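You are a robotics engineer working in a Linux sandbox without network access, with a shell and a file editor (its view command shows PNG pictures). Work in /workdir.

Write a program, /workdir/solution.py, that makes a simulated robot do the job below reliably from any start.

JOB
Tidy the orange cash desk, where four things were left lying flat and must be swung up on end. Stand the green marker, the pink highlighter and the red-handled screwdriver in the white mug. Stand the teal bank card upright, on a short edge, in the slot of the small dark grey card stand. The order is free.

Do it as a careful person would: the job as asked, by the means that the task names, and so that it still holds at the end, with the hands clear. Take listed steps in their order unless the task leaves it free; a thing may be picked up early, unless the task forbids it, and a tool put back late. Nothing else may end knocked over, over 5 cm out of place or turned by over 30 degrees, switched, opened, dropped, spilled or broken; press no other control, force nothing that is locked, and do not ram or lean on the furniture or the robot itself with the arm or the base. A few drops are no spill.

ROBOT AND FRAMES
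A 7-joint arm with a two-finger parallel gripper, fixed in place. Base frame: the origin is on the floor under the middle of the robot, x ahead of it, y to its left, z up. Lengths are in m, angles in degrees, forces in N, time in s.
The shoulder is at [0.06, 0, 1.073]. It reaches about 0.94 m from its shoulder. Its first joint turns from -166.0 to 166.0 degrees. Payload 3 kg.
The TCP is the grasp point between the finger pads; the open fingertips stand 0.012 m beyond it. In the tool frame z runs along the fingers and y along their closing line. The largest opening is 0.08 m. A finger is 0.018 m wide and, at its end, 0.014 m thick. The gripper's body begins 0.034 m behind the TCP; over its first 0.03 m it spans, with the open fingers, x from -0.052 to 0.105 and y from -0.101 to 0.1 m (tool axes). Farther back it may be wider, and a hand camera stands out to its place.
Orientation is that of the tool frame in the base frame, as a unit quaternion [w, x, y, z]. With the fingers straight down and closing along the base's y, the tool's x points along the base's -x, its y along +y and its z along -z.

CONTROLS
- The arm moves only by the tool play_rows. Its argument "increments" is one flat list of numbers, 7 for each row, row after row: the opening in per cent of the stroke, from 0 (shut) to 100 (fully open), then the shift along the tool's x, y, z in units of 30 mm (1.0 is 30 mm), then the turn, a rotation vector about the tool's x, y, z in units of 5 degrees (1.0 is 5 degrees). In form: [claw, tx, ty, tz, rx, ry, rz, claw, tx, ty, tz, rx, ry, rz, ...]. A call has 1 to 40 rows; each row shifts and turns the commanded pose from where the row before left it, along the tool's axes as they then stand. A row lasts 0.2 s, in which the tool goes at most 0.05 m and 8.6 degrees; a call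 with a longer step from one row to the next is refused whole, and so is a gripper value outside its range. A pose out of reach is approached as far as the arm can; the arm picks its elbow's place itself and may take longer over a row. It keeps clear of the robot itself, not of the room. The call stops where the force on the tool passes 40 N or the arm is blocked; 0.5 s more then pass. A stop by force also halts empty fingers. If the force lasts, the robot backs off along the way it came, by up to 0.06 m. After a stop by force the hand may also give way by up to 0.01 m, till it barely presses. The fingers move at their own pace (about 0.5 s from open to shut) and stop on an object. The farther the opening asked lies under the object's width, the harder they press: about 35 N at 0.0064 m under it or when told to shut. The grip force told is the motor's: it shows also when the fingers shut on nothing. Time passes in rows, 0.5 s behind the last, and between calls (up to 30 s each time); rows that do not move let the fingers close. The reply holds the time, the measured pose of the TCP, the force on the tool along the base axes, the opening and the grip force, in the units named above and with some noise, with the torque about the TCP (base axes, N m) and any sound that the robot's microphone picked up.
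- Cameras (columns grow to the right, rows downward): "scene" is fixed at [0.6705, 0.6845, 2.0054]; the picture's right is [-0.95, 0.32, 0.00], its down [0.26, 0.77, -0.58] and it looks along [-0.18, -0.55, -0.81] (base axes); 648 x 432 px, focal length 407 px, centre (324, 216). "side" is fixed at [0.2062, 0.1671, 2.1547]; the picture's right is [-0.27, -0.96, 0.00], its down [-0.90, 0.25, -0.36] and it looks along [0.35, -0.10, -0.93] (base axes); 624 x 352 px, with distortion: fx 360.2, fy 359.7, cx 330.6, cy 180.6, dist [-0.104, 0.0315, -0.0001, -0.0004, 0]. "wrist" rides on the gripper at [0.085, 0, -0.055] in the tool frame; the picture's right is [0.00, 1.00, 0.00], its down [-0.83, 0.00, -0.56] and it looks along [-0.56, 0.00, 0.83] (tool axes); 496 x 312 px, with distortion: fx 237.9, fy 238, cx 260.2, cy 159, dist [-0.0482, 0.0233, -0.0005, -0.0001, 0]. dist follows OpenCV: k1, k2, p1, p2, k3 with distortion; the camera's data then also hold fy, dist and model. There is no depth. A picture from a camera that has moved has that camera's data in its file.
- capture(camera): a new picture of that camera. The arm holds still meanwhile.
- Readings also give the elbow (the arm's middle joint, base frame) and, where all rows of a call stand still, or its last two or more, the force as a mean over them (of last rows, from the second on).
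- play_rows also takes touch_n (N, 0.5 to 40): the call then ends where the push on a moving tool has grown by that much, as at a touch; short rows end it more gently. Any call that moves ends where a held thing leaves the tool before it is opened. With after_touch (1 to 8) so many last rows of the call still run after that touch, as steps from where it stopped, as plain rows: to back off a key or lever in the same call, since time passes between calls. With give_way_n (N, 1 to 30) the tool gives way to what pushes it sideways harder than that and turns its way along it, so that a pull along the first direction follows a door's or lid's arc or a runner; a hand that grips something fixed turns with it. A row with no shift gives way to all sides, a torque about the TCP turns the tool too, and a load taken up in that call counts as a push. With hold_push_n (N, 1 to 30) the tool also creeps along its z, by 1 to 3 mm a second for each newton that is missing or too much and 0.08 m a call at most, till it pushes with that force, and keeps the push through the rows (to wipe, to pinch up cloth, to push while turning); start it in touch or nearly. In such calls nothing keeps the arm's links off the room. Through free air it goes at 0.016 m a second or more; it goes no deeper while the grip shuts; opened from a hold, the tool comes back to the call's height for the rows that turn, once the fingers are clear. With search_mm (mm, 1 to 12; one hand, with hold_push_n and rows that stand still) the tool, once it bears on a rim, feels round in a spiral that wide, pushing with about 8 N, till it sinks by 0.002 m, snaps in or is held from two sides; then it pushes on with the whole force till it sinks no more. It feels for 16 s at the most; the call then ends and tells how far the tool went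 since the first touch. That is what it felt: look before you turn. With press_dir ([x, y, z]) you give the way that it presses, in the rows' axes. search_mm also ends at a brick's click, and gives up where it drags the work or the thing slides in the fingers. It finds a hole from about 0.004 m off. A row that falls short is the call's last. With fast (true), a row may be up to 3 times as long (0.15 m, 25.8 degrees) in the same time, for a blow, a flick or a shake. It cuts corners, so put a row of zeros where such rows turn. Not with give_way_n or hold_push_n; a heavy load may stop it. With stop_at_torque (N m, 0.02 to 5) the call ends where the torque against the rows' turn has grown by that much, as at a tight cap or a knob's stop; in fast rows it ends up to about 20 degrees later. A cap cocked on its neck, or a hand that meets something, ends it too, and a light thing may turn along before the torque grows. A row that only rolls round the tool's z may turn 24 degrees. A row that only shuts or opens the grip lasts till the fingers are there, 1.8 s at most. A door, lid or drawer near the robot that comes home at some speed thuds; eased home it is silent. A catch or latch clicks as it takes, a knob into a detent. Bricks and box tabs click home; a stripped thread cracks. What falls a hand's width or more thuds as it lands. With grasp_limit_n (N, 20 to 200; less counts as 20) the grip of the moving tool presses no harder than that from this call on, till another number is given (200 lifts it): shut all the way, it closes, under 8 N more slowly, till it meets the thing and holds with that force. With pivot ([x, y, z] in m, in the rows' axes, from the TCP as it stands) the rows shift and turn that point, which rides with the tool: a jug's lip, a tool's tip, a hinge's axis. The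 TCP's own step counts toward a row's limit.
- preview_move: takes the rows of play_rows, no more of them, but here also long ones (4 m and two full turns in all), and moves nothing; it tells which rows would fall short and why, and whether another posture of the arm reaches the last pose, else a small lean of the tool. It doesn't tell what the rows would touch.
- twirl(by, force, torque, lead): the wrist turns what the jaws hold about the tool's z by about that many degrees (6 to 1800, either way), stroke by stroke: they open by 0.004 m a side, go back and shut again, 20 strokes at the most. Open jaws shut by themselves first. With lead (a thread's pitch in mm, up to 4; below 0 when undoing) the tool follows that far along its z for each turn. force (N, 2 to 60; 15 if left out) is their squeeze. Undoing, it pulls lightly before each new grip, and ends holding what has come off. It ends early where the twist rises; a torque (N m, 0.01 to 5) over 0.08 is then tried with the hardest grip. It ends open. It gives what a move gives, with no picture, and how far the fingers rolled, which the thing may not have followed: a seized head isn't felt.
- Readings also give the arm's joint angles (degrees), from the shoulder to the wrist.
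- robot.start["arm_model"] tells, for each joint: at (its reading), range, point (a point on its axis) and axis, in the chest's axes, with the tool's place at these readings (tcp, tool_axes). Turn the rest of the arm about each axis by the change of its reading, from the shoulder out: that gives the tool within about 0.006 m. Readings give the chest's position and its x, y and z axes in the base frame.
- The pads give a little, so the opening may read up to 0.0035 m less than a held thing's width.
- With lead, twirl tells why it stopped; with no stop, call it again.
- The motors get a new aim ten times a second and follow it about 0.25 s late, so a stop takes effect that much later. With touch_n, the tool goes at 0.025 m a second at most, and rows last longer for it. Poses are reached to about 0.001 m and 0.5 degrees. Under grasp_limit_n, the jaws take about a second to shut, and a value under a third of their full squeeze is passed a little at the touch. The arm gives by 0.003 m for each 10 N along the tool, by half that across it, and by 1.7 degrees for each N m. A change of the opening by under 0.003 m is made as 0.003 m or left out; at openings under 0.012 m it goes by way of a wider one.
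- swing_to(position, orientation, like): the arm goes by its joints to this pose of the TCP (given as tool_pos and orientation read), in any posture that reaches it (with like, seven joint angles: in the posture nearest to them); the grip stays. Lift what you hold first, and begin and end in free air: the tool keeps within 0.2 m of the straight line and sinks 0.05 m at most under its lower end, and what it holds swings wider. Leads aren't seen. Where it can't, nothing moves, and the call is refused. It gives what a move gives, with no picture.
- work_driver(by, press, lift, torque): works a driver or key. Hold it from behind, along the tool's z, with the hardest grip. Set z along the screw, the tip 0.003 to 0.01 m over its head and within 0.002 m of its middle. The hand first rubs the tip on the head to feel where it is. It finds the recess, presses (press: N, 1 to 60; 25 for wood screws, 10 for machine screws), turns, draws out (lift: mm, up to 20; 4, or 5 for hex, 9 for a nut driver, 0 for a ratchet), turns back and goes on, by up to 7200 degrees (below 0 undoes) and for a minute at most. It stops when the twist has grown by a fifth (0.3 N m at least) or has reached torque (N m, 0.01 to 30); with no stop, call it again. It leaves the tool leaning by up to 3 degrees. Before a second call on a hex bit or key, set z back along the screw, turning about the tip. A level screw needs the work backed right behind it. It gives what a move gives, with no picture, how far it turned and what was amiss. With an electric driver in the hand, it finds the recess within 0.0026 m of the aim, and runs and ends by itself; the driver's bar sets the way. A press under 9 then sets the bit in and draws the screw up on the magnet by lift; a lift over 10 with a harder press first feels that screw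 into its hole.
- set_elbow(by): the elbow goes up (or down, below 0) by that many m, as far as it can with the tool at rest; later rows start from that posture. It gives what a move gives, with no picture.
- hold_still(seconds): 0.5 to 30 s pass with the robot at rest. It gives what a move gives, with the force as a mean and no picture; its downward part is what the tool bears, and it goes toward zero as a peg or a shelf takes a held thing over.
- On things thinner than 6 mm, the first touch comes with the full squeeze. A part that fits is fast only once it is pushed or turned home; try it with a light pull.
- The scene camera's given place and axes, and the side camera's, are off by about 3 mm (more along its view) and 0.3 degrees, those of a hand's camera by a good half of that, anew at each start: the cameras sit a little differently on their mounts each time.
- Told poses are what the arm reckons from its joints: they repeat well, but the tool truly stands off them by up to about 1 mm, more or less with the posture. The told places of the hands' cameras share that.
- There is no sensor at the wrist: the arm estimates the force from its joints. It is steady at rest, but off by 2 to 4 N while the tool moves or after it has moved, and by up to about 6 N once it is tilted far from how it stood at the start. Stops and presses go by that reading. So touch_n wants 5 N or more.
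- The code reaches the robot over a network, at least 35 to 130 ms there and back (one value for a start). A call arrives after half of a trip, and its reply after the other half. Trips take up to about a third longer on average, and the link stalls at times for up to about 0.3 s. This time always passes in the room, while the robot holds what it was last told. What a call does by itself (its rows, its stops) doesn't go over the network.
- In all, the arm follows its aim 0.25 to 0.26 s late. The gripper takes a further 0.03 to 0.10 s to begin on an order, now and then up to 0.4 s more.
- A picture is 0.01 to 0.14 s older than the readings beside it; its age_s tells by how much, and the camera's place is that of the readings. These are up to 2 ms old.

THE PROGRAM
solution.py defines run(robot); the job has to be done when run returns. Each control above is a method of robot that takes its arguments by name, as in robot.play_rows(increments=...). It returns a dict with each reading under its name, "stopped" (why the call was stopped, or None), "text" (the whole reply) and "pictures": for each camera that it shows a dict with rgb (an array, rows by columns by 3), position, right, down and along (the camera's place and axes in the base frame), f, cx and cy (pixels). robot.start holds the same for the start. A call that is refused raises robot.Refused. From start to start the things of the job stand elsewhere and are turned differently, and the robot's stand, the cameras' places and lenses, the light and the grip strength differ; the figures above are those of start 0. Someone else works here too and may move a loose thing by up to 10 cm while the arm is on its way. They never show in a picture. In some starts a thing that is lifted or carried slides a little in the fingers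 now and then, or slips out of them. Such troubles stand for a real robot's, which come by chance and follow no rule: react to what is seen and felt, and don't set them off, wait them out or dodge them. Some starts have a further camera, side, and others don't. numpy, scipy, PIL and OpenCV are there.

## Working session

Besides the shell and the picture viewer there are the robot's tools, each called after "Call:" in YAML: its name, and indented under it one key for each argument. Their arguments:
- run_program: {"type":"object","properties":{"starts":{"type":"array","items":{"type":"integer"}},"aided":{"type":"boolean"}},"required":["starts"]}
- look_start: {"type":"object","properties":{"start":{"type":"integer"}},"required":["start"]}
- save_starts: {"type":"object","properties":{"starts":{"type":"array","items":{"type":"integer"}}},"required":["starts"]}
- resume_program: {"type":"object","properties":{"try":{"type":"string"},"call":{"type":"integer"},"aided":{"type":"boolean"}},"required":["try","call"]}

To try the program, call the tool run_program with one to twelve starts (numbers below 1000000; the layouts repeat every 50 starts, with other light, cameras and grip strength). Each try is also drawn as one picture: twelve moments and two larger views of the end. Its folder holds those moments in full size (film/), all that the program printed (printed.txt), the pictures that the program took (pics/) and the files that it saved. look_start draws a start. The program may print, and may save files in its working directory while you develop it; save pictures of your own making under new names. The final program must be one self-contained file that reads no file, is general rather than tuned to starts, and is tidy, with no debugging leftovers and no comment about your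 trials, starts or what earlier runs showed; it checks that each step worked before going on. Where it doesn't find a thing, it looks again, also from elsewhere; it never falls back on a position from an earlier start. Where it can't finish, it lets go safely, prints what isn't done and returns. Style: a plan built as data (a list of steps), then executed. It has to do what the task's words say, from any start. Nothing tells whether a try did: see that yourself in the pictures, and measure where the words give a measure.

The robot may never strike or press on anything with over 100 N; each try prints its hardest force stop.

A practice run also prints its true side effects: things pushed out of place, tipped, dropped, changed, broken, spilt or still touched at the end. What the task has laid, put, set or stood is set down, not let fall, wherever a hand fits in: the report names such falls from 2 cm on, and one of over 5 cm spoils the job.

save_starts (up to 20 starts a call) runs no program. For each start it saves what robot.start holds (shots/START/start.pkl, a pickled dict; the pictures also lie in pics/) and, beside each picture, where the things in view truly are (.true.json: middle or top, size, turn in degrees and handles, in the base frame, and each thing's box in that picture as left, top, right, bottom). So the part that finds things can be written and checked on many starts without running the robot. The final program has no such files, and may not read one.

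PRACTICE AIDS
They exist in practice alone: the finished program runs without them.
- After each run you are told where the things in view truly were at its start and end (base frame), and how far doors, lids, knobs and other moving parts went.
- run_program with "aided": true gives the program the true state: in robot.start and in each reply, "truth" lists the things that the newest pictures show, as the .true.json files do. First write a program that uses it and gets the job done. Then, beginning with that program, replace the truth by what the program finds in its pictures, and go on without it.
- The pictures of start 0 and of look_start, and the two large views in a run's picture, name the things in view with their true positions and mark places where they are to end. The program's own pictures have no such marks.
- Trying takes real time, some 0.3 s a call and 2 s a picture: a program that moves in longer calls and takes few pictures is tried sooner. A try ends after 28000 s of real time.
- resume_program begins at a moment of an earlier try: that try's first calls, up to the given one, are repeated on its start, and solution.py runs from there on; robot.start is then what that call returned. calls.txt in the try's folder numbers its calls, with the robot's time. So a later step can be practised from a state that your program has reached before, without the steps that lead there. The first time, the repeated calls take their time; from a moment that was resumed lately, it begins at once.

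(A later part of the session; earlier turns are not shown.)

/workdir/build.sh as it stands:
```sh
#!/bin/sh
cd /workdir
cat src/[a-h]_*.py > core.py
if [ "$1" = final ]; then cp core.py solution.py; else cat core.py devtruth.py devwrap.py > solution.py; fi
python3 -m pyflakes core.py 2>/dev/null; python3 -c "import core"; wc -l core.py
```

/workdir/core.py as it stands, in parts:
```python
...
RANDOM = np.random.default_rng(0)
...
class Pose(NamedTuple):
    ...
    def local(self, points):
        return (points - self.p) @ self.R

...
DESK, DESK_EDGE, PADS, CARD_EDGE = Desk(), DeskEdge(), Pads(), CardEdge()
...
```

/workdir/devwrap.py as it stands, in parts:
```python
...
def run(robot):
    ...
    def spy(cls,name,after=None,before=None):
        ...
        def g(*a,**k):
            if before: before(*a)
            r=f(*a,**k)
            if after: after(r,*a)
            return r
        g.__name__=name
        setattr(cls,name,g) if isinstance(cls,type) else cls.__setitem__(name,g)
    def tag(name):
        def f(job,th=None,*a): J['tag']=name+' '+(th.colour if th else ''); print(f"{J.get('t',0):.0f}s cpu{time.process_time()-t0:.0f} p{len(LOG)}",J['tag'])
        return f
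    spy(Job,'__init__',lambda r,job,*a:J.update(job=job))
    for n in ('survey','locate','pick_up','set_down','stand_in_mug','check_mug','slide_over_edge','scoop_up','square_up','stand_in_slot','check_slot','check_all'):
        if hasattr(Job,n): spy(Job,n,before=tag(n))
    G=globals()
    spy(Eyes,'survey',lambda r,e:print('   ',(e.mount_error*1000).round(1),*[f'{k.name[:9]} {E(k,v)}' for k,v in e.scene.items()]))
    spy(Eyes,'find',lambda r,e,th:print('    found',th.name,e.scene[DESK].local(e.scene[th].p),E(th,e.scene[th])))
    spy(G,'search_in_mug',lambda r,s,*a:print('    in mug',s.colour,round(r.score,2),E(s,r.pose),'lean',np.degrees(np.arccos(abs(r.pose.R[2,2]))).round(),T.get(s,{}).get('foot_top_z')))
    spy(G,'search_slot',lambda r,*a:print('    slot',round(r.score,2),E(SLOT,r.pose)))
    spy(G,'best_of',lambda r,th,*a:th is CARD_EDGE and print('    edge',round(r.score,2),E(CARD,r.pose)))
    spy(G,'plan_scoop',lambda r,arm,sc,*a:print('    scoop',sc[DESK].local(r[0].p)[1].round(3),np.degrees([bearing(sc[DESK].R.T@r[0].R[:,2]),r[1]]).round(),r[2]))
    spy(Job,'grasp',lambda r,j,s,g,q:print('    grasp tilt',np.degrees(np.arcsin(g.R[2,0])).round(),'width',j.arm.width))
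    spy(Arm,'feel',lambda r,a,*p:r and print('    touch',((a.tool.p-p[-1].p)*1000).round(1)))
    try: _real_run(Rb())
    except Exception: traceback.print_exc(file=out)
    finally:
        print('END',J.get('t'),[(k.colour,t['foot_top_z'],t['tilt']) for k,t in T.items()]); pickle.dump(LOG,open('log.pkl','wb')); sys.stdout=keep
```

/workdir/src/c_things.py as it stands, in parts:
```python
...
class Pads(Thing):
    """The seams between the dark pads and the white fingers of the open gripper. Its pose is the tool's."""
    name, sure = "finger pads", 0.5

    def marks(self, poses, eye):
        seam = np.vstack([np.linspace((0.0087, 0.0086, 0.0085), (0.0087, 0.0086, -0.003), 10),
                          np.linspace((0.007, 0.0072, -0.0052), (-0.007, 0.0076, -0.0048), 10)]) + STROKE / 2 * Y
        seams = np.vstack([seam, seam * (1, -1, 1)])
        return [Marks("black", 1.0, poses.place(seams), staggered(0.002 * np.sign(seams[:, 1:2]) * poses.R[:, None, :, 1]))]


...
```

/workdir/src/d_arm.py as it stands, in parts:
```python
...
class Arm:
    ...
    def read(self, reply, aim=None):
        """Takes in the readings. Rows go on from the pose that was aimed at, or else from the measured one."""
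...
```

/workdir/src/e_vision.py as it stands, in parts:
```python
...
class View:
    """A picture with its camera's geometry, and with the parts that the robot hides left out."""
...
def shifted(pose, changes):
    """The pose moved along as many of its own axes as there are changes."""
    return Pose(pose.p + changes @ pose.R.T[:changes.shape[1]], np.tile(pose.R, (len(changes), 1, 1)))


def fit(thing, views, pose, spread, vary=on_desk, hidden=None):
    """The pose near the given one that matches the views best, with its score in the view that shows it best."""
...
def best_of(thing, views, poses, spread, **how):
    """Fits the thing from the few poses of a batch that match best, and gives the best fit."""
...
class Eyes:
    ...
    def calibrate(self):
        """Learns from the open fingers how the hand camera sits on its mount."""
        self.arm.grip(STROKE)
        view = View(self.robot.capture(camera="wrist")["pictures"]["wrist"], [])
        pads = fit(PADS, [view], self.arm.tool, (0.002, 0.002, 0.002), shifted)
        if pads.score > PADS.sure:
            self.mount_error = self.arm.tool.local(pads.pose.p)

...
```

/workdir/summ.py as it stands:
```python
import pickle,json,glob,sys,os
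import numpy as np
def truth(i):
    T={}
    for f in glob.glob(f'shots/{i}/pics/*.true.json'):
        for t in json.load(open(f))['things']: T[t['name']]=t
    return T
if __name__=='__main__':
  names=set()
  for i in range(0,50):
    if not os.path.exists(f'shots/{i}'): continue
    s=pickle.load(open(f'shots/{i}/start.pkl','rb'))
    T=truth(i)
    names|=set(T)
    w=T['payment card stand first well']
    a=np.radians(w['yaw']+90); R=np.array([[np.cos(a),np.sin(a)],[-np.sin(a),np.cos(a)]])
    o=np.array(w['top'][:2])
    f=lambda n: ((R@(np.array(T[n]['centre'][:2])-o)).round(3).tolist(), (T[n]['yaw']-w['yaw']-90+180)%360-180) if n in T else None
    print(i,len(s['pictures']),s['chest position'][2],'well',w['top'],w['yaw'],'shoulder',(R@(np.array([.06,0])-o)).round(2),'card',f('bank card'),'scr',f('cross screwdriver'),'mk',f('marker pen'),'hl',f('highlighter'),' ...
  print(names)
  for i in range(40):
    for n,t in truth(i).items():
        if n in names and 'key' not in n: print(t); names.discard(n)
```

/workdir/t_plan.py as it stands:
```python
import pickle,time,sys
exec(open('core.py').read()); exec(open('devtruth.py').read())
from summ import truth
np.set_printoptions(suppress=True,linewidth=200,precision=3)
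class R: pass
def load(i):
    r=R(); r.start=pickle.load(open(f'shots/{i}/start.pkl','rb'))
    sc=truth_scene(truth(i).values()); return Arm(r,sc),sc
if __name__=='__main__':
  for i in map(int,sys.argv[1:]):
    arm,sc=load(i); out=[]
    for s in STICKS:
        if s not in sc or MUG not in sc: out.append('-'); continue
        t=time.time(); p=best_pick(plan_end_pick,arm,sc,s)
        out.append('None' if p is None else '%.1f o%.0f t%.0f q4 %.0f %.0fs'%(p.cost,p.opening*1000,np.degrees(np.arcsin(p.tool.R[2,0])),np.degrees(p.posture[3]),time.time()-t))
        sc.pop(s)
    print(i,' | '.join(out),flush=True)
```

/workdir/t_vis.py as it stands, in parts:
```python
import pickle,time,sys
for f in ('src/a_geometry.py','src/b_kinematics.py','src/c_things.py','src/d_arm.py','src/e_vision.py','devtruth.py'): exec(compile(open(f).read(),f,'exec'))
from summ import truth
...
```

```bash
cd /workdir && python3 - <<'EOF'
p='devwrap.py'; s=open(p).read()
s=s.replace("lambda r,j,s,g,q:print('    grasp tilt',np.degrees(np.arcsin(g.R[2,0])).round(),'width',j.arm.width))","lambda r,j,s,g:print('    grasp tilt',np.degrees(np.arcsin(g.tool.R[2,0])).round(),'open',round(g.opening,3),'width',j.arm.width))")
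s=s.replace("'pick_up','set_down'","'pick_up','push','set_down'")
s=s.replace("            if after: after(r,*a)\n","            try:\n                if after: after(r,*a)\n            except Exception as e: print('spy',name,e)\n")
open(p,'w').write(s)
EOF
cat > t_cal.py <<'EOF'
from t_plan import *
D=[]
for i in range(40):
    arm,sc=load(i); v=View(arm.robot.start['pictures']['wrist'],[])
    f=fit(PADS,[v],arm.tool,(0.002,0.002,0.002),shifted); D.append([*arm.tool.local(f.pose.p)*1000,f.score])
D=np.array(D); print(D[:9]); print(D.mean(0),D.std(0),D.min(0),D.max(0))
EOF
python3 t_cal.py; python3 t_fing.py; ./build.sh
```

```text
[[ 1.197  0.995  0.333  0.931]
 [-1.298 -0.757  0.558  0.851]
 [ 2.332  1.13   1.     0.918]
 [ 3.408  1.69  -0.779  0.997]
 [ 1.698  1.156  1.389  0.992]
 [ 2.091 -0.88  -0.641  0.971]
 [ 1.511 -0.961 -0.222  0.898]
 [ 2.289 -0.612 -2.955  0.997]
 [ 4.495 -1.047 -3.284  0.963]]
[ 1.475 -0.176 -0.022  0.93 ] [1.573 0.973 1.483 0.086] [-2.102 -2.473 -3.284  0.506] [4.495 1.69  3.421 0.997]
[ 0.086 -0.    -0.054] [0.0799, 0.08, 0.0801, 0.0802]
[[ 8.7    8.521 11.312]
 [ 8.7    8.664 -3.035]
 [ 8.7    7.166 -3.917]
 [-8.7    7.599 -3.299]]
[ 1.377 -0.093 -1.366] [1.533 1.01  1.409] [0.49  0.963 1.   ]
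[ 0.139 -0.165 -0.079] [1.563 0.955 1.498] [0.498 0.965 0.998]
[ 0.149 -0.065 -0.096] [1.553 0.946 1.644] [0.831 0.965 0.998]
[[10.37  8.55  9.77]
 [10.37  8.65 -4.58]
 [10.37  7.08 -5.46]
 [-7.03  7.7  -4.84]]
[[-0.334  0.984  0.363]
 [-2.813 -0.735  0.585]
 [ 1.871  1.665 -0.767]
 [ 0.569 -0.88  -0.612]
 [-0.021 -0.953 -0.191]]
repeat 0.19100878766431517
1602 core.py
```

```bash
cd /workdir && python3 - <<'EOF'
p='src/c_things.py'; s=open(p).read()
s=s.replace("(0.0087, 0.0086, 0.0085), (0.0087, 0.0086, -0.003)","(0.0102, 0.0086, 0.0085), (0.0102, 0.0086, -0.003)")
s=s.replace("(0.007, 0.0072, -0.0052), (-0.007, 0.0076, -0.0048)","(0.0085, 0.0072, -0.0052), (-0.0055, 0.0076, -0.0048)")
s=s.replace('"finger pads", 0.5','"finger pads", 0.7')
open(p,'w').write(s)
p='src/e_vision.py'; s=open(p).read()
s=s.replace('''        pads = fit(PADS, [view], self.arm.tool, (0.002, 0.002, 0.002), shifted)
''','''        guesses = shifted(self.arm.tool, 0.002 * RANDOM.normal(size=(2000, 3)))
        pads = best_of(PADS, [view], guesses, (0.0005, 0.0005, 0.0005), vary=shifted)
''')
open(p,'w').write(s)
p='t_cal.py'; s=open(p).read()
s=s.replace("fit(PADS,[v],arm.tool,(0.002,0.002,0.002),shifted)","best_of(PADS,[v],shifted(arm.tool,0.002*RANDOM.normal(size=(2000,3))),(0.0005,)*3,vary=shifted)")
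open(p,'w').write(s)
EOF
./build.sh; python3 t_cal.py
```

```text
1603 core.py
[[-0.32   0.999  0.333  0.932]
 [-2.808 -0.753  0.544  0.853]
 [ 0.819  1.133  0.981  0.919]
 [ 1.878  1.687 -0.781  0.997]
 [ 0.195  1.16   1.386  0.993]
 [ 0.571 -0.871 -0.65   0.97 ]
 [ 0.01  -0.95  -0.218  0.899]
 [ 0.795 -0.6   -2.964  0.998]
 [ 3.017 -1.053 -3.288  0.964]]
[ 0.167 -0.063 -0.135  0.947] [1.55  0.949 1.65  0.044] [-2.975 -2.063 -4.408  0.833] [3.025 1.773 3.421 0.998]
```

Call:
run_program:
  starts: [1,2,3,4,5,6,7,8]
  aided: true

```text
start 1: the program ran to its end; ended at 322 s after 196 calls; force stops 0; side effects: none; picture: runs/014_start1/film.png
truly, at the start (base frame, m): marker pen middle [0.095, 0.472, 1.119], turned 43.0 degrees; mug middle [0.323, 0.81, 1.157], turned 120.0 degrees; highlighter middle [0.484, 0.512, 1.118], turned -45.0 degrees; cross screwdriver middle [0.328, 0.462, 1.117], turned -45.0 degrees; bank card middle [0.037, 0.511, 1.11], turned -45.0 degrees; payment card stand first well top [0.428, 0.209, 1.122], turned -45.0 degrees; card terminal clear key middle [0.266, 0.296, 1.153], slid to -0.0 (shut 0.0, open 0.003); card terminal seven key middle [0.284, 0.314, 1.153], slid to -0.0 (shut 0.0, open 0.003); card terminal four key middle [0.303, 0.332, 1.153], slid to -0.0 (shut 0.0, open 0.003); card terminal zero key middle [0.284, 0.277, 1.153], slid to -0.0 (shut 0.0, open 0.003); card terminal eight key middle [0.303, 0.296, 1.153], slid to -0.0 (shut 0.0, open 0.003); card terminal one key middle [0.321, 0.351, 1.153], slid to -0.0 (shut 0.0, open 0.003); card terminal five key middle [0.321, 0.314, 1.153], slid to -0.0 (shut 0.0, open 0.003); card terminal enter key middle [0.303, 0.259, 1.153], slid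 to -0.0 (shut 0.0, open 0.003); card terminal two key middle [0.339, 0.332, 1.153], slid to -0.0 (shut 0.0, open 0.003); card terminal nine key middle [0.321, 0.277, 1.153], slid to -0.0 (shut 0.0, open 0.003)
truly, at the end (base frame, m): marker pen middle [0.337, 0.785, 1.179], turned -101.0 degrees; mug middle [0.323, 0.81, 1.157], turned 120.0 degrees; highlighter middle [0.318, 0.81, 1.178], turned -49.0 degrees; cross screwdriver middle [0.317, 0.774, 1.187], turned -129.0 degrees; bank card middle [0.426, 0.208, 1.165], turned 135.0 degrees; payment card stand first well top [0.427, 0.209, 1.122], turned -45.0 degrees; card terminal one key middle [0.321, 0.351, 1.153], slid to -0.0 (shut 0.0, open 0.003); card terminal four key middle [0.303, 0.332, 1.153], slid to -0.0 (shut 0.0, open 0.003)
truly, parts that move: card terminal clear key slides from 0 (shut) to 3 (open) mm: -0 at the start, -0 to -0 on the way, -0 at the end; card terminal seven key slides from 0 (shut) to 3 (open) mm: -0 at the start, -0 to -0 on the way, -0 at the end; card terminal four key slides from 0 (shut) to 3 (open) mm: -0 at the start, -0 to -0 on the way, -0 at the end; card terminal zero key slides from 0 (shut) to 3 (open) mm: -0 at the start, -0 to -0 on the way, -0 at the end; card terminal eight key slides from 0 (shut) to 3 (open) mm: -0 at the start, -0 to -0 on the way, -0 at the end; card terminal one key slides from 0 (shut) to 3 (open) mm: -0 at the start, -0 to -0 on the way, -0 at the end; card terminal five key slides from 0 (shut) to 3 (open) mm: -0 at the start, -0 to -0 on the way, -0 at the end; card terminal enter key slides from 0 (shut) to 3 (open) mm: -0 at the start, -0 to -0 on the way, -0 at the end

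start 2: the program ran to its end; ended at 278 s after 171 calls; force stops 0; side effects: none; picture: runs/014_start2/film.png
truly, at the start (base frame, m): marker pen middle [0.283, 0.628, 1.119], turned 3.0 degrees; mug middle [0.257, 0.826, 1.157], turned 92.0 degrees; highlighter middle [0.425, 0.59, 1.118], turned 125.0 degrees; cross screwdriver middle [0.328, 0.462, 1.117], turned -45.0 degrees; bank card middle [0.037, 0.511, 1.11], turned -45.0 degrees; payment card stand first well top [0.428, 0.209, 1.122], turned -45.0 degrees; card terminal seven key middle [0.284, 0.314, 1.153], slid to -0.0 (shut 0.0, open 0.003); card terminal four key middle [0.303, 0.332, 1.153], slid to -0.0 (shut 0.0, open 0.003); card terminal clear key middle [0.266, 0.296, 1.153], slid to -0.0 (shut 0.0, open 0.003); card terminal eight key middle [0.303, 0.296, 1.153], slid to -0.0 (shut 0.0, open 0.003); card terminal five key middle [0.321, 0.314, 1.153], slid to -0.0 (shut 0.0, open 0.003); card terminal one key middle [0.321, 0.351, 1.153], slid to -0.0 (shut 0.0, open 0.003); card terminal zero key middle [0.284, 0.277, 1.153], slid to -0.0 (shut 0.0, open 0.003); card terminal two key middle [0.339, 0.332, 1.153], slid to -0.0 (shut 0.0, open 0.003); card terminal nine key middle [0.321, 0.277, 1.153], slid to -0.0 (shut 0.0, open 0.003); card terminal six key middle [0.339, 0.296, 1.153], slid to -0.0 (shut 0.0, open 0.003)
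truly, at the end (base frame, m): marker pen middle [0.239, 0.818, 1.185], turned 149.0 degrees; mug middle [0.257, 0.826, 1.157], turned 92.0 degrees; highlighter middle [0.279, 0.816, 1.178], turned -165.0 degrees; cross screwdriver middle [0.263, 0.783, 1.188], turned 138.0 degrees; bank card middle [0.429, 0.21, 1.165], turned 135.0 degrees; payment card stand first well top [0.429, 0.208, 1.122], turned -45.0 degrees
truly, parts that move: card terminal seven key slides from 0 (shut) to 3 (open) mm: -0 at the start, -0 to -0 on the way, -0 at the end; card terminal four key slides from 0 (shut) to 3 (open) mm: -0 at the start, -0 to -0 on the way, -0 at the end; card terminal clear key slides from 0 (shut) to 3 (open) mm: -0 at the start, -0 to -0 on the way, -0 at the end; card terminal eight key slides from 0 (shut) to 3 (open) mm: -0 at the start, -0 to -0 on the way, -0 at the end; card terminal five key slides from 0 (shut) to 3 (open) mm: -0 at the start, -0 to -0 on the way, -0 at the end; card terminal one key slides from 0 (shut) to 3 (open) mm: -0 at the start, -0 to -0 on the way, -0 at the end; card terminal zero key slides from 0 (shut) to 3 (open) mm: -0 at the start, -0 to -0 on the way, -0 at the end; card terminal two key slides from 0 (shut) to 3 (open) mm: -0 at the start, -0 to -0 on the way, -0 at the end

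start 3: the program ran to its end; ended at 420 s after 252 calls; force stops 0; side effects: none; picture: runs/014_start3/film.png
truly, at the start (base frame, m): marker pen middle [0.429, 0.224, 1.119], turned 42.0 degrees; mug middle [0.679, 0.556, 1.157], turned 53.0 degrees; highlighter middle [0.534, 0.449, 1.118], turned -138.0 degrees; cross screwdriver middle [0.609, 0.145, 1.117], turned -90.0 degrees; bank card middle [0.437, 0.385, 1.11], turned -90.0 degrees; payment card stand first well top [0.5, -0.105, 1.122], turned -90.0 degrees; card terminal enter key middle [0.447, 0.019, 1.153], slid to -0.0 (shut 0.0, open 0.003); card terminal nine key middle [0.473, 0.019, 1.153], slid to -0.0 (shut 0.0, open 0.003); payment card stand middle [0.5, -0.105, 1.131], turned -90.0 degrees; card terminal zero key middle [0.447, 0.045, 1.153], slid to -0.0 (shut 0.0, open 0.003); card terminal six key middle [0.499, 0.019, 1.153], slid to -0.0 (shut 0.0, open 0.003); card terminal eight key middle [0.473, 0.045, 1.153], slid to -0.0 (shut 0.0, open 0.003); card terminal three key middle [0.525, 0.019, 1.153], slid to -0.0 (shut 0.0, open 0.003); card terminal five key middle [0.499, 0.045, 1.153], slid to -0.0 (shut 0.0, open 0.003); card terminal clear key middle [0.447, 0.071, 1.153], slid to -0.0 (shut 0.0, open 0.003); card terminal seven key middle [0.473, 0.071, 1.153], slid to -0.0 (shut 0.0, open 0.003)
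truly, at the end (base frame, m): marker pen middle [0.66, 0.561, 1.185], turned 105.0 degrees; mug middle [0.679, 0.556, 1.157], turned 53.0 degrees; highlighter middle [0.689, 0.532, 1.178], turned -48.0 degrees; cross screwdriver middle [0.645, 0.531, 1.187], turned 153.0 degrees; bank card middle [0.502, -0.106, 1.165], turned 90.0 degrees; payment card stand first well top [0.5, -0.106, 1.122], turned -90.0 degrees
truly, parts that move: card terminal enter key slides from 0 (shut) to 3 (open) mm: -0 at the start, -0 to -0 on the way, -0 at the end; card terminal nine key slides from 0 (shut) to 3 (open) mm: -0 at the start, -0 to -0 on the way, -0 at the end; card terminal zero key slides from 0 (shut) to 3 (open) mm: -0 at the start, -0 to -0 on the way, -0 at the end; card terminal six key slides from 0 (shut) to 3 (open) mm: -0 at the start, -0 to -0 on the way, -0 at the end; card terminal eight key slides from 0 (shut) to 3 (open) mm: -0 at the start, -0 to -0 on the way, -0 at the end; card terminal three key slides from 0 (shut) to 3 (open) mm: -0 at the start, -0 to -0 on the way, -0 at the end; card terminal five key slides from 0 (shut) to 3 (open) mm: -0 at the start, -0 to -0 on the way, -0 at the end; card terminal clear key slides from 0 (shut) to 3 (open) mm: -0 at the start, -0 to -0 on the way, -0 at the end

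start 4: the program ran to its end; ended at 607 s after 459 calls; force stops 0; side effects: none; picture: runs/014_start4/film.png
truly, at the start (base frame, m): marker pen middle [0.375, 0.29, 1.119], turned 40.0 degrees; mug middle [0.673, 0.367, 1.157], turned 162.0 degrees; highlighter middle [0.489, 0.363, 1.118], turned 97.0 degrees; cross screwdriver middle [0.559, 0.145, 1.117], turned -90.0 degrees; bank card middle [0.387, 0.385, 1.11], turned -90.0 degrees; payment card stand first well top [0.45, -0.105, 1.122], turned -90.0 degrees; card terminal enter key middle [0.397, 0.019, 1.153], slid to -0.0 (shut 0.0, open 0.003); card terminal zero key middle [0.397, 0.045, 1.153], slid to -0.0 (shut 0.0, open 0.003); card terminal clear key middle [0.397, 0.071, 1.153], slid to -0.0 (shut 0.0, open 0.003); card terminal nine key middle [0.423, 0.019, 1.153], slid to -0.0 (shut 0.0, open 0.003); card terminal eight key middle [0.423, 0.045, 1.153], slid to -0.0 (shut 0.0, open 0.003); card terminal seven key middle [0.423, 0.071, 1.153], slid to -0.0 (shut 0.0, open 0.003); card terminal six key middle [0.449, 0.019, 1.153], slid to -0.0 (shut 0.0, open 0.003); card terminal five key middle [0.449, 0.045, 1.153], slid to -0.0 (shut 0.0, open 0.003); card terminal four key middle [0.449, 0.071, 1.153], slid to -0.0 (shut 0.0, open 0.003); card terminal three key middle [0.475, 0.019, 1.153], slid to -0.0 (shut 0.0, open 0.003)
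truly, at the end (base frame, m): marker pen middle [0.7, 0.353, 1.184], turned 95.0 degrees; mug middle [0.673, 0.367, 1.157], turned 162.0 degrees; highlighter middle [0.693, 0.384, 1.178], turned 103.0 degrees; cross screwdriver middle [0.665, 0.357, 1.188], turned 106.0 degrees; payment card stand first well top [0.45, -0.102, 1.122], turned -90.0 degrees; card terminal one key middle [0.475, 0.071, 1.153], slid to -0.0 (shut 0.0, open 0.003); card terminal four key middle [0.449, 0.071, 1.153], slid to -0.0 (shut 0.0, open 0.003); card terminal seven key middle [0.423, 0.071, 1.153], slid to -0.0 (shut 0.0, open 0.003); card terminal two key middle [0.475, 0.045, 1.153], slid to -0.0 (shut 0.0, open 0.003)
truly, parts that move: card terminal enter key slides from 0 (shut) to 3 (open) mm: -0 at the start, -0 to -0 on the way, -0 at the end; card terminal zero key slides from 0 (shut) to 3 (open) mm: -0 at the start, -0 to -0 on the way, -0 at the end; card terminal clear key slides from 0 (shut) to 3 (open) mm: -0 at the start, -0 to -0 on the way, -0 at the end; card terminal nine key slides from 0 (shut) to 3 (open) mm: -0 at the start, -0 to -0 on the way, -0 at the end; card terminal eight key slides from 0 (shut) to 3 (open) mm: -0 at the start, -0 to -0 on the way, -0 at the end; card terminal seven key slides from 0 (shut) to 3 (open) mm: -0 at the start, -0 to -0 on the way, -0 at the end; card terminal six key slides from 0 (shut) to 3 (open) mm: -0 at the start, -0 to -0 on the way, -0 at the end; card terminal five key slides from 0 (shut) to 3 (open) mm: -0 at the start, -0 to -0 on the way, -0 at the end

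start 5: the program ran to its end; ended at 351 s after 209 calls; force stops 0; side effects: none; picture: runs/014_start5/film.png
truly, at the start (base frame, m): marker pen middle [0.456, -0.134, 1.119], turned 48.0 degrees; mug middle [0.817, -0.383, 1.157], turned 30.0 degrees; highlighter middle [0.564, -0.247, 1.118], turned 128.0 degrees; cross screwdriver middle [0.462, -0.328, 1.117], turned -135.0 degrees; bank card middle [0.511, -0.037, 1.11], turned -135.0 degrees; payment card stand first well top [0.209, -0.428, 1.122], turned -135.0 degrees; card terminal clear key middle [0.296, -0.266, 1.153], slid to -0.0 (shut 0.0, open 0.003); card terminal seven key middle [0.314, -0.284, 1.153], slid to -0.0 (shut 0.0, open 0.003); card terminal four key middle [0.332, -0.303, 1.153], slid to -0.0 (shut 0.0, open 0.003); card terminal zero key middle [0.277, -0.284, 1.153], slid to -0.0 (shut 0.0, open 0.003); card terminal one key middle [0.351, -0.321, 1.153], slid to -0.0 (shut 0.0, open 0.003); card terminal eight key middle [0.296, -0.303, 1.153], slid to -0.0 (shut 0.0, open 0.003); card terminal five key middle [0.314, -0.321, 1.153], slid to -0.0 (shut 0.0, open 0.003); card terminal enter key middle [0.259, -0.303, 1.153], slid to -0.0 (shut 0.0, open 0.003); card terminal two key middle [0.332, -0.339, 1.153], slid to -0.0 (shut 0.0, open 0.003); card terminal nine key middle [0.277, -0.321, 1.153], slid to -0.0 (shut 0.0, open 0.003)
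truly, at the end (base frame, m): marker pen middle [0.81, -0.38, 1.184], turned -73.0 degrees; mug middle [0.817, -0.383, 1.157], turned 30.0 degrees; highlighter middle [0.802, -0.413, 1.178], turned 94.0 degrees; cross screwdriver middle [0.781, -0.376, 1.188], turned 101.0 degrees; bank card middle [0.209, -0.429, 1.165], turned 46.0 degrees; payment card stand first well top [0.208, -0.429, 1.122], turned -135.0 degrees; cash desk upper drawer middle [0.691, -0.387, 0.926], slid to 0.0 (shut 0.0, open 0.328); card terminal one key middle [0.351, -0.321, 1.153], slid to -0.0 (shut 0.0, open 0.003)
truly, parts that move: card terminal clear key slides from 0 (shut) to 3 (open) mm: -0 at the start, -0 to -0 on the way, -0 at the end; card terminal seven key slides from 0 (shut) to 3 (open) mm: -0 at the start, -0 to -0 on the way, -0 at the end; card terminal four key slides from 0 (shut) to 3 (open) mm: -0 at the start, -0 to -0 on the way, -0 at the end; card terminal zero key slides from 0 (shut) to 3 (open) mm: -0 at the start, -0 to -0 on the way, -0 at the end; card terminal one key slides from 0 (shut) to 3 (open) mm: -0 at the start, -0 to -0 on the way, -0 at the end; card terminal eight key slides from 0 (shut) to 3 (open) mm: -0 at the start, -0 to -0 on the way, -0 at the end; card terminal five key slides from 0 (shut) to 3 (open) mm: -0 at the start, -0 to -0 on the way, -0 at the end; card terminal enter key slides from 0 (shut) to 3 (open) mm: -0 at the start, -0 to -0 on the way, -0 at the end

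start 6: the program ran to its end; ended at 464 s after 296 calls; force stops 0; side effects: none; picture: runs/014_start6/film.png
truly, at the start (base frame, m): marker pen middle [0.504, 0.28, 1.119], turned -2.0 degrees; mug middle [0.744, 0.285, 1.157], turned 83.0 degrees; highlighter middle [0.721, 0.429, 1.118], turned 117.0 degrees; cross screwdriver middle [0.659, 0.195, 1.117], turned -90.0 degrees; bank card middle [0.487, 0.435, 1.11], turned -90.0 degrees; payment card stand first well top [0.55, -0.055, 1.122], turned -90.0 degrees; card terminal enter key middle [0.497, 0.069, 1.153], slid to -0.0 (shut 0.0, open 0.003); payment card stand middle [0.55, -0.055, 1.131], turned -90.0 degrees; card terminal nine key middle [0.523, 0.069, 1.153], slid to -0.0 (shut 0.0, open 0.003); card terminal zero key middle [0.497, 0.095, 1.153], slid to -0.0 (shut 0.0, open 0.003); card terminal six key middle [0.549, 0.069, 1.153], slid to -0.0 (shut 0.0, open 0.003); card terminal eight key middle [0.523, 0.095, 1.153], slid to -0.0 (shut 0.0, open 0.003); card terminal clear key middle [0.497, 0.121, 1.153], slid to -0.0 (shut 0.0, open 0.003); card terminal five key middle [0.549, 0.095, 1.153], slid to -0.0 (shut 0.0, open 0.003); card terminal three key middle [0.575, 0.069, 1.153], slid to -0.0 (shut 0.0, open 0.003); card terminal seven key middle [0.523, 0.121, 1.153], slid to -0.0 (shut 0.0, open 0.003)
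truly, at the end (base frame, m): marker pen middle [0.744, 0.288, 1.185], turned 86.0 degrees; mug middle [0.744, 0.285, 1.157], turned 83.0 degrees; highlighter middle [0.76, 0.253, 1.178], turned 137.0 degrees; cross screwdriver middle [0.722, 0.254, 1.186], turned 65.0 degrees; bank card middle [0.552, -0.055, 1.165], turned 90.0 degrees; payment card stand first well top [0.55, -0.056, 1.122], turned -90.0 degrees; card terminal one key middle [0.575, 0.121, 1.153], slid to -0.0 (shut 0.0, open 0.003); card terminal two key middle [0.575, 0.095, 1.153], slid to -0.0 (shut 0.0, open 0.003); card terminal four key middle [0.549, 0.121, 1.153], slid to -0.0 (shut 0.0, open 0.003); card terminal three key middle [0.575, 0.069, 1.153], slid to -0.0 (shut 0.0, open 0.003); card terminal middle [0.58, 0.095, 1.141], turned -90.0 degrees; card terminal five key middle [0.549, 0.095, 1.153], slid to -0.0 (shut 0.0, open 0.003); card terminal six key middle [0.549, 0.069, 1.153], slid to -0.0 (shut 0.0, open 0.003); card terminal seven key middle [0.523, 0.121, 1.153], slid to -0.0 (shut 0.0, open 0.003); card terminal eight key middle [0.523, 0.095, 1.153], slid to -0.0 (shut 0.0, open 0.003); card terminal nine key middle [0.523, 0.069, 1.153], slid to -0.0 (shut 0.0, open 0.003)
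truly, parts that move: card terminal enter key slides from 0 (shut) to 3 (open) mm: -0 at the start, -0 to -0 on the way, -0 at the end; card terminal nine key slides from 0 (shut) to 3 (open) mm: -0 at the start, -0 to -0 on the way, -0 at the end; card terminal zero key slides from 0 (shut) to 3 (open) mm: -0 at the start, -0 to -0 on the way, -0 at the end; card terminal six key slides from 0 (shut) to 3 (open) mm: -0 at the start, -0 to -0 on the way, -0 at the end; card terminal eight key slides from 0 (shut) to 3 (open) mm: -0 at the start, -0 to -0 on the way, -0 at the end; card terminal clear key slides from 0 (shut) to 3 (open) mm: -0 at the start, -0 to -0 on the way, -0 at the end; card terminal five key slides from 0 (shut) to 3 (open) mm: -0 at the start, -0 to -0 on the way, -0 at the end; card terminal three key slides from 0 (shut) to 3 (open) mm: -0 at the start, -0 to -0 on the way, -0 at the end

start 7: the program ran to its end; ended at 312 s after 190 calls; force stops 0; side effects: none; picture: runs/014_start7/film.png
truly, at the start (base frame, m): marker pen middle [0.375, 0.256, 1.119], turned 35.0 degrees; mug middle [0.747, 0.258, 1.157], turned -15.0 degrees; highlighter middle [0.706, 0.102, 1.118], turned 101.0 degrees; cross screwdriver middle [0.559, 0.095, 1.117], turned -90.0 degrees; bank card middle [0.387, 0.335, 1.11], turned -90.0 degrees; payment card stand first well top [0.45, -0.155, 1.122], turned -90.0 degrees; card terminal clear key middle [0.397, 0.021, 1.153], slid to -0.0 (shut 0.0, open 0.003); card terminal seven key middle [0.423, 0.021, 1.153], slid to -0.0 (shut 0.0, open 0.003); card terminal four key middle [0.449, 0.021, 1.153], slid to -0.0 (shut 0.0, open 0.003); card terminal zero key middle [0.397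, -0.005, 1.153], slid to -0.0 (shut 0.0, open 0.003); card terminal one key middle [0.475, 0.021, 1.153], slid to -0.0 (shut 0.0, open 0.003); card terminal eight key middle [0.423, -0.005, 1.153], slid to -0.0 (shut 0.0, open 0.003); card terminal five key middle [0.449, -0.005, 1.153], slid to -0.0 (shut 0.0, open 0.003); card terminal enter key middle [0.397, -0.031, 1.153], slid to -0.0 (shut 0.0, open 0.003); card terminal two key middle [0.475, -0.005, 1.153], slid to -0.0 (shut 0.0, open 0.003); card terminal nine key middle [0.423, -0.031, 1.153], slid to -0.0 (shut 0.0, open 0.003)
truly, at the end (base frame, m): marker pen middle [0.732, 0.285, 1.185], turned 82.0 degrees; mug middle [0.747, 0.258, 1.157], turned -15.0 degrees; highlighter middle [0.72, 0.253, 1.175], turned 15.0 degrees; cross screwdriver middle [0.705, 0.265, 1.187], turned 148.0 degrees; bank card middle [0.448, -0.156, 1.165], turned 90.0 degrees; payment card stand first well top [0.45, -0.157, 1.122], turned -90.0 degrees; card terminal one key middle [0.475, 0.021, 1.153], slid to -0.0 (shut 0.0, open 0.003); card terminal two key middle [0.475, -0.005, 1.153], slid to -0.0 (shut 0.0, open 0.003); card terminal four key middle [0.449, 0.021, 1.153], slid to -0.0 (shut 0.0, open 0.003); card terminal middle [0.48, -0.005, 1.141], turned -90.0 degrees; card terminal five key middle [0.449, -0.005, 1.153], slid to -0.0 (shut 0.0, open 0.003); card terminal three key middle [0.475, -0.031, 1.153], slid to -0.0 (shut 0.0, open 0.003); card terminal seven key middle [0.423, 0.021, 1.153], slid to -0.0 (shut 0.0, open 0.003); card terminal six key middle [0.449, -0.031, 1.153], slid to -0.0 (shut 0.0, open 0.003); card terminal eight key middle [0.423, -0.005, 1.153], slid to -0.0 (shut 0.0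, open 0.003); card terminal clear key middle [0.397, 0.021, 1.153], slid to -0.0 (shut 0.0, open 0.003)
truly, parts that move: card terminal clear key slides from 0 (shut) to 3 (open) mm: -0 at the start, -0 to -0 on the way, -0 at the end; card terminal seven key slides from 0 (shut) to 3 (open) mm: -0 at the start, -0 to -0 on the way, -0 at the end; card terminal four key slides from 0 (shut) to 3 (open) mm: -0 at the start, -0 to -0 on the way, -0 at the end; card terminal zero key slides from 0 (shut) to 3 (open) mm: -0 at the start, -0 to -0 on the way, -0 at the end; card terminal one key slides from 0 (shut) to 3 (open) mm: -0 at the start, -0 to -0 on the way, -0 at the end; card terminal eight key slides from 0 (shut) to 3 (open) mm: -0 at the start, -0 to -0 on the way, -0 at the end; card terminal five key slides from 0 (shut) to 3 (open) mm: -0 at the start, -0 to -0 on the way, -0 at the end; card terminal enter key slides from 0 (shut) to 3 (open) mm: -0 at the start, -0 to -0 on the way, -0 at the end

start 8: the program ran to its end; ended at 467 s after 312 calls; force stops 0; side effects: none; picture: runs/014_start8/film.png
truly, at the start (base frame, m): marker pen middle [0.643, 0.229, 1.119], turned -146.0 degrees; mug middle [0.667, 0.419, 1.157], turned 152.0 degrees; highlighter middle [0.446, 0.268, 1.118], turned -53.0 degrees; cross screwdriver middle [0.559, 0.145, 1.117], turned -90.0 degrees; bank card middle [0.387, 0.385, 1.11], turned -90.0 degrees; payment card stand first well top [0.45, -0.105, 1.122], turned -90.0 degrees; card terminal three key middle [0.475, 0.019, 1.153], slid to -0.0 (shut 0.0, open 0.003); card terminal six key middle [0.449, 0.019, 1.153], slid to -0.0 (shut 0.0, open 0.003); card terminal nine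 key middle [0.423, 0.019, 1.153], slid to -0.0 (shut 0.0, open 0.003); payment card stand middle [0.45, -0.105, 1.131], turned -90.0 degrees; card terminal enter key middle [0.397, 0.019, 1.153], slid to -0.0 (shut 0.0, open 0.003); card terminal two key middle [0.475, 0.045, 1.153], slid to -0.0 (shut 0.0, open 0.003); card terminal five key middle [0.449, 0.045, 1.153], slid to -0.0 (shut 0.0, open 0.003); card terminal eight key middle [0.423, 0.045, 1.153], slid to -0.0 (shut 0.0, open 0.003); card terminal zero key middle [0.397, 0.045, 1.153], slid to -0.0 (shut 0.0, open 0.003); card terminal one key middle [0.475, 0.071, 1.153], slid to -0.0 (shut 0.0, open 0.003)
truly, at the end (base frame, m): marker pen middle [0.689, 0.388, 1.184], turned -88.0 degrees; mug middle [0.667, 0.419, 1.157], turned 152.0 degrees; highlighter middle [0.683, 0.433, 1.178], turned -87.0 degrees; cross screwdriver middle [0.663, 0.398, 1.187], turned 90.0 degrees; bank card middle [0.5, -0.125, 1.118], turned 90.0 degrees; payment card stand first well top [0.45, -0.105, 1.122], turned -90.0 degrees; card terminal one key middle [0.475, 0.071, 1.153], slid to -0.0 (shut 0.0, open 0.003); card terminal four key middle [0.449, 0.071, 1.153], slid to -0.0 (shut 0.0, open 0.003); card terminal seven key middle [0.423, 0.071, 1.153], slid to -0.0 (shut 0.0, open 0.003); card terminal two key middle [0.475, 0.045, 1.153], slid to -0.0 (shut 0.0, open 0.003); card terminal middle [0.48, 0.045, 1.141], turned -90.0 degrees; card terminal five key middle [0.449, 0.045, 1.153], slid to -0.0 (shut 0.0, open 0.003); card terminal clear key middle [0.397, 0.071, 1.153], slid to -0.0 (shut 0.0, open 0.003); card terminal eight key middle [0.423, 0.045, 1.153], slid to -0.0 (shut 0.0, open 0.003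); card terminal three key middle [0.475, 0.019, 1.153], slid to -0.0 (shut 0.0, open 0.003)
truly, parts that move: card terminal three key slides from 0 (shut) to 3 (open) mm: -0 at the start, -0 to -0 on the way, -0 at the end; card terminal six key slides from 0 (shut) to 3 (open) mm: -0 at the start, -0 to -0 on the way, -0 at the end; card terminal nine key slides from 0 (shut) to 3 (open) mm: -0 at the start, -0 to -0 on the way, -0 at the end; card terminal enter key slides from 0 (shut) to 3 (open) mm: -0 at the start, -0 to -0 on the way, -0 at the end; card terminal two key slides from 0 (shut) to 3 (open) mm: -0 at the start, -0 to -0 on the way, -0 at the end; card terminal five key slides from 0 (shut) to 3 (open) mm: -0 at the start, -0 to -0 on the way, -0 at the end; card terminal eight key slides from 0 (shut) to 3 (open) mm: -0 at the start, -0 to -0 on the way, -0 at the end; card terminal zero key slides from 0 (shut) to 3 (open) mm: -0 at the start, -0 to -0 on the way, -0 at the end
```

```bash
cd /workdir && cat > brief.sh <<'EOF'
#!/bin/sh
for d in "$@"; do echo "== $d"; grep -vE "^[0-9]+s cpu|^    (found|in mug|grasp|touch|scoop|slot|edge|\[[ -]*[0-9])" $d/out.txt | grep -v "hand off\] \[.* -[12][0-9]\.\] 0.00[01]" | cut -c1-170; done
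EOF
chmod +x brief.sh; ./brief.sh runs/014_start[123567]; sed -n '/locate teal/,$p' runs/014_start4/out.txt | head -50 | cut -c1-150
```

```text
== runs/014_start1
green marker, stand_in_mug: it found no way there; nothing moved
All four things stand where they should.
END 321.9 [('green', [1.114, 1.243], 117), ('cool', [1.11, 1.205], 0), ('pink', [1.116, 1.24], 81), ('red', [1.115, 1.259], 11), ('teal', [1.122, 1.208], 2), ('dark', [1.
== runs/014_start2
teal bank card, check_slot: it found no way there; nothing moved
All four things stand where they should.
END 277.7 [('green', [1.116, 1.254], 94), ('cool', [1.11, 1.205], 0), ('pink', [1.116, 1.24], 83), ('red', [1.115, 1.26], 9), ('teal', [1.122, 1.208], 3), ('dark', [1.11,
== runs/014_start3
green marker, stand_in_mug: it found no way there; nothing moved
    [stop] swing_to the held thing left the tool; the commanded pose is now the measured one [0.538, 0.2451, 1.2707] [-0.4, 2.5, 3.2] 288.6
    [sound] heard: thud 288.6
teal bank card, square_up: the arm did not finish its swing (the held thing left the tool; the commanded pose is now the measured one)
All four things stand where they should.
END 419.8 [('green', [1.117, 1.253], 90), ('cool', [1.11, 1.205], 0), ('pink', [1.116, 1.24], 93), ('red', [1.115, 1.26], 10), ('teal', [1.122, 1.208], 2), ('dark', [1.11
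== runs/014_start5
green marker, stand_in_mug: it found no way there; nothing moved
green marker, stand_in_mug: it found no way there; nothing moved
All four things stand where they should.
END 350.8 [('green', [1.117, 1.252], 90), ('cool', [1.11, 1.205], 0), ('pink', [1.116, 1.24], 83), ('red', [1.115, 1.26], 9), ('teal', [1.122, 1.208], 2), ('dark', [1.11,
== runs/014_start6
pink highlighter, pick_up: the fingers missed the pink highlighter
    [in hand off] [10.  2.  6.] 0.0145 pic 23
    [in hand off] [10.  2.  6.] 0.0145 pic 24
    [in hand off] [10.  2.  6.] 0.0145 pic 25
    [in hand off] [10.  2.  6.] 0.0145 pic 26
pink highlighter, stand_in_mug: the pink highlighter met something on its way into the mug
    [in hand off] [10.  1.  6.] 0.0145 pic 27
    [in hand off] [9. 1. 6.] 0.0145 pic 28
    [in hand off] [10.  1.  6.] 0.0145 pic 29
    [in hand off] [10.  1.  6.] 0.0145 pic 30
    [in hand off] [10.  1.  6.] 0.0145 pic 31
    [in hand off] [10.  1.  6.] 0.0145 pic 32
pink highlighter, stand_in_mug: the pink highlighter met something on its way into the mug
green marker, stand_in_mug: it found no way there; nothing moved
red-handled screwdriver, pick_up: the red-handled screwdriver is no longer where it was
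    [in hand off] [22.  0.  0.] 0.0011 pic 83
teal bank card, stand_in_slot: the card did not go down the slot
    [in hand off] [22.  1.  0.] 0.0011 pic 84
    [in hand off] [19.  0.  0.] 0.0011 pic 85
teal bank card, stand_in_slot: the card did not go down the slot
    [in hand off] [19.  0.  0.] 0.0011 pic 86
All four things stand where they should.
END 464.0 [('green', [1.116, 1.254], 95), ('cool', [1.11, 1.205], 0), ('pink', [1.116, 1.24], 82), ('red', [1.114, 1.258], 16), ('teal', [1.122, 1.208], 2), ('dark', [1.1
== runs/014_start7
    [stop] play_rows stopped in row 8: the held thing left the tool; the commanded pose is now the measured one [0.7138, 0.055, 1.1823] [1.6, 2.1, 1.2] 66.6
pink highlighter, pick_up: the pink highlighter slipped out of the fingers
    [in hand off] [-2.  1.  5.] 0.015 pic 23
    [in hand off] [-2.  1.  5.] 0.015 pic 24
All four things stand where they should.
END 311.6 [('green', [1.116, 1.254], 82), ('cool', [1.11, 1.205], 0), ('pink', [1.115, 1.236], 111), ('red', [1.115, 1.259], 11), ('teal', [1.122, 1.207], 4), ('dark', [1
246s cpu64 p53 locate teal
    found card stand [ 0.121 -0.374  0.   ] err [0 0 0]
253s cpu65 p56 slide_over_edge teal
    found teal bank card [0.058 0.116 0.   ] err [1 0 0]
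    scoop 0.091 [ 0. 24.] 1.0
    found teal bank card [0.014 0.092 0.   ] err [0 1 0]
278s cpu69 p60 scoop_up teal
    scoop 0.092 [ 1. 24.] 1.0
294s cpu70 p64 square_up teal
    touch [ 0.3  0.7 14.1]
    [in hand off] [ -2.  -0. -18.] 0.0009 pic 64
    edge 0.75 err [-1 25  0]
313s cpu70 p65 stand_in_slot teal
    [in hand off] [25. -0. -0.] 0.0009 pic 65
    slot 0.94 err [ 0 -1  0]
    touch [ 0.4 -5.1 33.8]
teal bank card, stand_in_slot: the card did not go down the slot
324s cpu71 p66 square_up teal
    [in hand off] [25.  0. -1.] 0.0009 pic 66
    edge 1.03 err [-1 -1 -1]
344s cpu72 p67 stand_in_slot teal
    slot 0.93 err [0 1 0]
    touch [0.2 0.1 1.7]
358s cpu72 p68 check_slot teal
teal bank card, check_slot: the card does not stand in the slot
363s cpu72 p69 locate teal
    found card stand [ 0.12  -0.371  0.   ] err [0 0 0]
369s cpu73 p73 slide_over_edge teal
teal bank card, slide_over_edge: it found no way there; nothing moved
387s cpu75 p82 locate teal
    found card stand [ 0.118 -0.372  0.   ] err [-2 -1  0]
teal bank card, locate: it found no way there; nothing moved
395s cpu76 p85 locate teal
    found card stand [ 0.121 -0.371  0.   ] err [0 0 0]
403s cpu77 p89 slide_over_edge teal
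teal bank card, slide_over_edge: cannot see the teal bank card
423s cpu81 p99 locate teal
    found card stand [ 0.121 -0.371  0.   ] err [0 0 0]
432s cpu82 p103 slide_over_edge teal
teal bank card, slide_over_edge: cannot see the teal bank card
445s cpu85 p111 check_all cool
    found white mug [0.36  0.093 0.   ] err [0 0 0]
    in mug pink 0.65 err [ 1  1 -1] lean 9.0 [1.116, 1.24]
    in mug green 0.46 err [0 0 0] lean 1.0 [1.117, 1.252]
    in mug red 0.37 err [-2 -1  0] lean 2.0 [1.116, 1.26]
453s cpu89 p113 locate teal
    found card stand [ 0.119 -0.371  0.   ] err [-1  0  0]
465s cpu90 p117 slide_over_edge teal
teal bank card, slide_over_edge: cannot see the teal bank card
483s cpu93 p126 locate teal
```

```bash
cd /workdir && sed -n '/locate teal/,$p' runs/014_start8/out.txt | head -48 | cut -c1-170; cat mont.py; ls runs/014_start4/pics | sed -n '125,140p'
```

```text
198s cpu57 p41 locate teal
    found card stand [ 0.12  -0.369  0.   ] err [2 0 0]
205s cpu58 p44 slide_over_edge teal
    found teal bank card [0.058 0.122 0.   ] err [1 1 0]
    scoop 0.097 [ 0. 24.] 1.0
    found teal bank card [0.014 0.098 0.   ] err [0 1 0]
229s cpu62 p48 scoop_up teal
    scoop 0.098 [-0. 30.] 1.0
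245s cpu62 p52 square_up teal
    touch [-0.   0.8 13.6]
    [in hand off] [ -2.  -0. -18.] 0.0009 pic 52
    edge 0.61 err [ 1 22  0]
263s cpu63 p53 stand_in_slot teal
    [in hand off] [22.  1. -0.] 0.0009 pic 53
    slot 0.91 err [ 0 -1  0]
    touch [ 0.9 -5.2 34.2]
teal bank card, stand_in_slot: the card did not go down the slot
272s cpu63 p54 square_up teal
    [in hand off] [22.  1.  0.] 0.0009 pic 54
    edge 0.57 err [ 0 22  0]
283s cpu63 p55 stand_in_slot teal
    [in hand off] [21.  1. -0.] 0.0009 pic 55
    slot 0.92 err [ 0 -1  0]
    touch [-0.2 -5.8 34.3]
teal bank card, stand_in_slot: the card did not go down the slot
292s cpu63 p56 square_up teal
    [in hand off] [21.  0. -0.] 0.0009 pic 56
    edge 0.62 err [ 0 21  0]
304s cpu64 p57 stand_in_slot teal
    [in hand off] [22.  0.  0.] 0.0009 pic 57
    slot 0.91 err [ 0 -1  0]
    touch [ 1.2 -4.9 34.6]
teal bank card, stand_in_slot: the card did not go down the slot
313s cpu64 p58 set_down 
322s cpu64 p58 locate teal
    found card stand [ 0.117 -0.369  0.   ] err [1 0 0]
325s cpu65 p61 slide_over_edge teal
    found teal bank card [ 0.164 -0.39   0.   ] err [-2  0 -8]
    scoop 0.085 [ 0. 24.] 1.0
teal bank card, slide_over_edge: found no way to slide the card
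327s cpu68 p62 locate teal
    found card stand [ 0.117 -0.37   0.   ] err [1 0 0]
331s cpu69 p65 slide_over_edge teal
    found teal bank card [ 0.164 -0.389  0.   ] err [-2  0 -8]
    scoop 0.086 [ 0. 36.] 1.0
    touch [0.3 0.2 8.7]
teal bank card, slide_over_edge: something is in the way above the card
343s cpu72 p67 locate teal
import sys,cv2,numpy as np
def mont(files,cols,out,scale=1.0,labels=True):
    ims=[]
    for f in files:
        im=cv2.imread(f) if isinstance(f,str) else f
        if im is None: continue
        if scale!=1: im=cv2.resize(im,None,fx=scale,fy=scale,interpolation=cv2.INTER_CUBIC if scale>1 else cv2.INTER_AREA)
        if labels and isinstance(f,str): cv2.putText(im,f[-32:],(3,12),0,0.4,(0,255,255),1)
        ims.append(im)
    h=max(i.shape[0] for i in ims); w=max(i.shape[1] for i in ims)
    rows=(len(ims)+cols-1)//cols
    M=np.zeros((rows*h,cols*w,3),np.uint8)
    for k,i in enumerate(ims): M[k//cols*h:k//cols*h+i.shape[0],k%cols*w:k%cols*w+i.shape[1]]=i
    cv2.imwrite(out,M)
if __name__=='__main__':
    mont(sys.argv[4:],int(sys.argv[2]),sys.argv[1],float(sys.argv[3]))
194_wrist.json
194_wrist.png
198_scene.json
198_scene.png
199_side.json
199_side.png
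205_scene.json
205_scene.png
206_side.json
206_side.png
217_wrist.json
217_wrist.png
221_wrist.json
221_wrist.png
238_wrist.json
238_wrist.png
```

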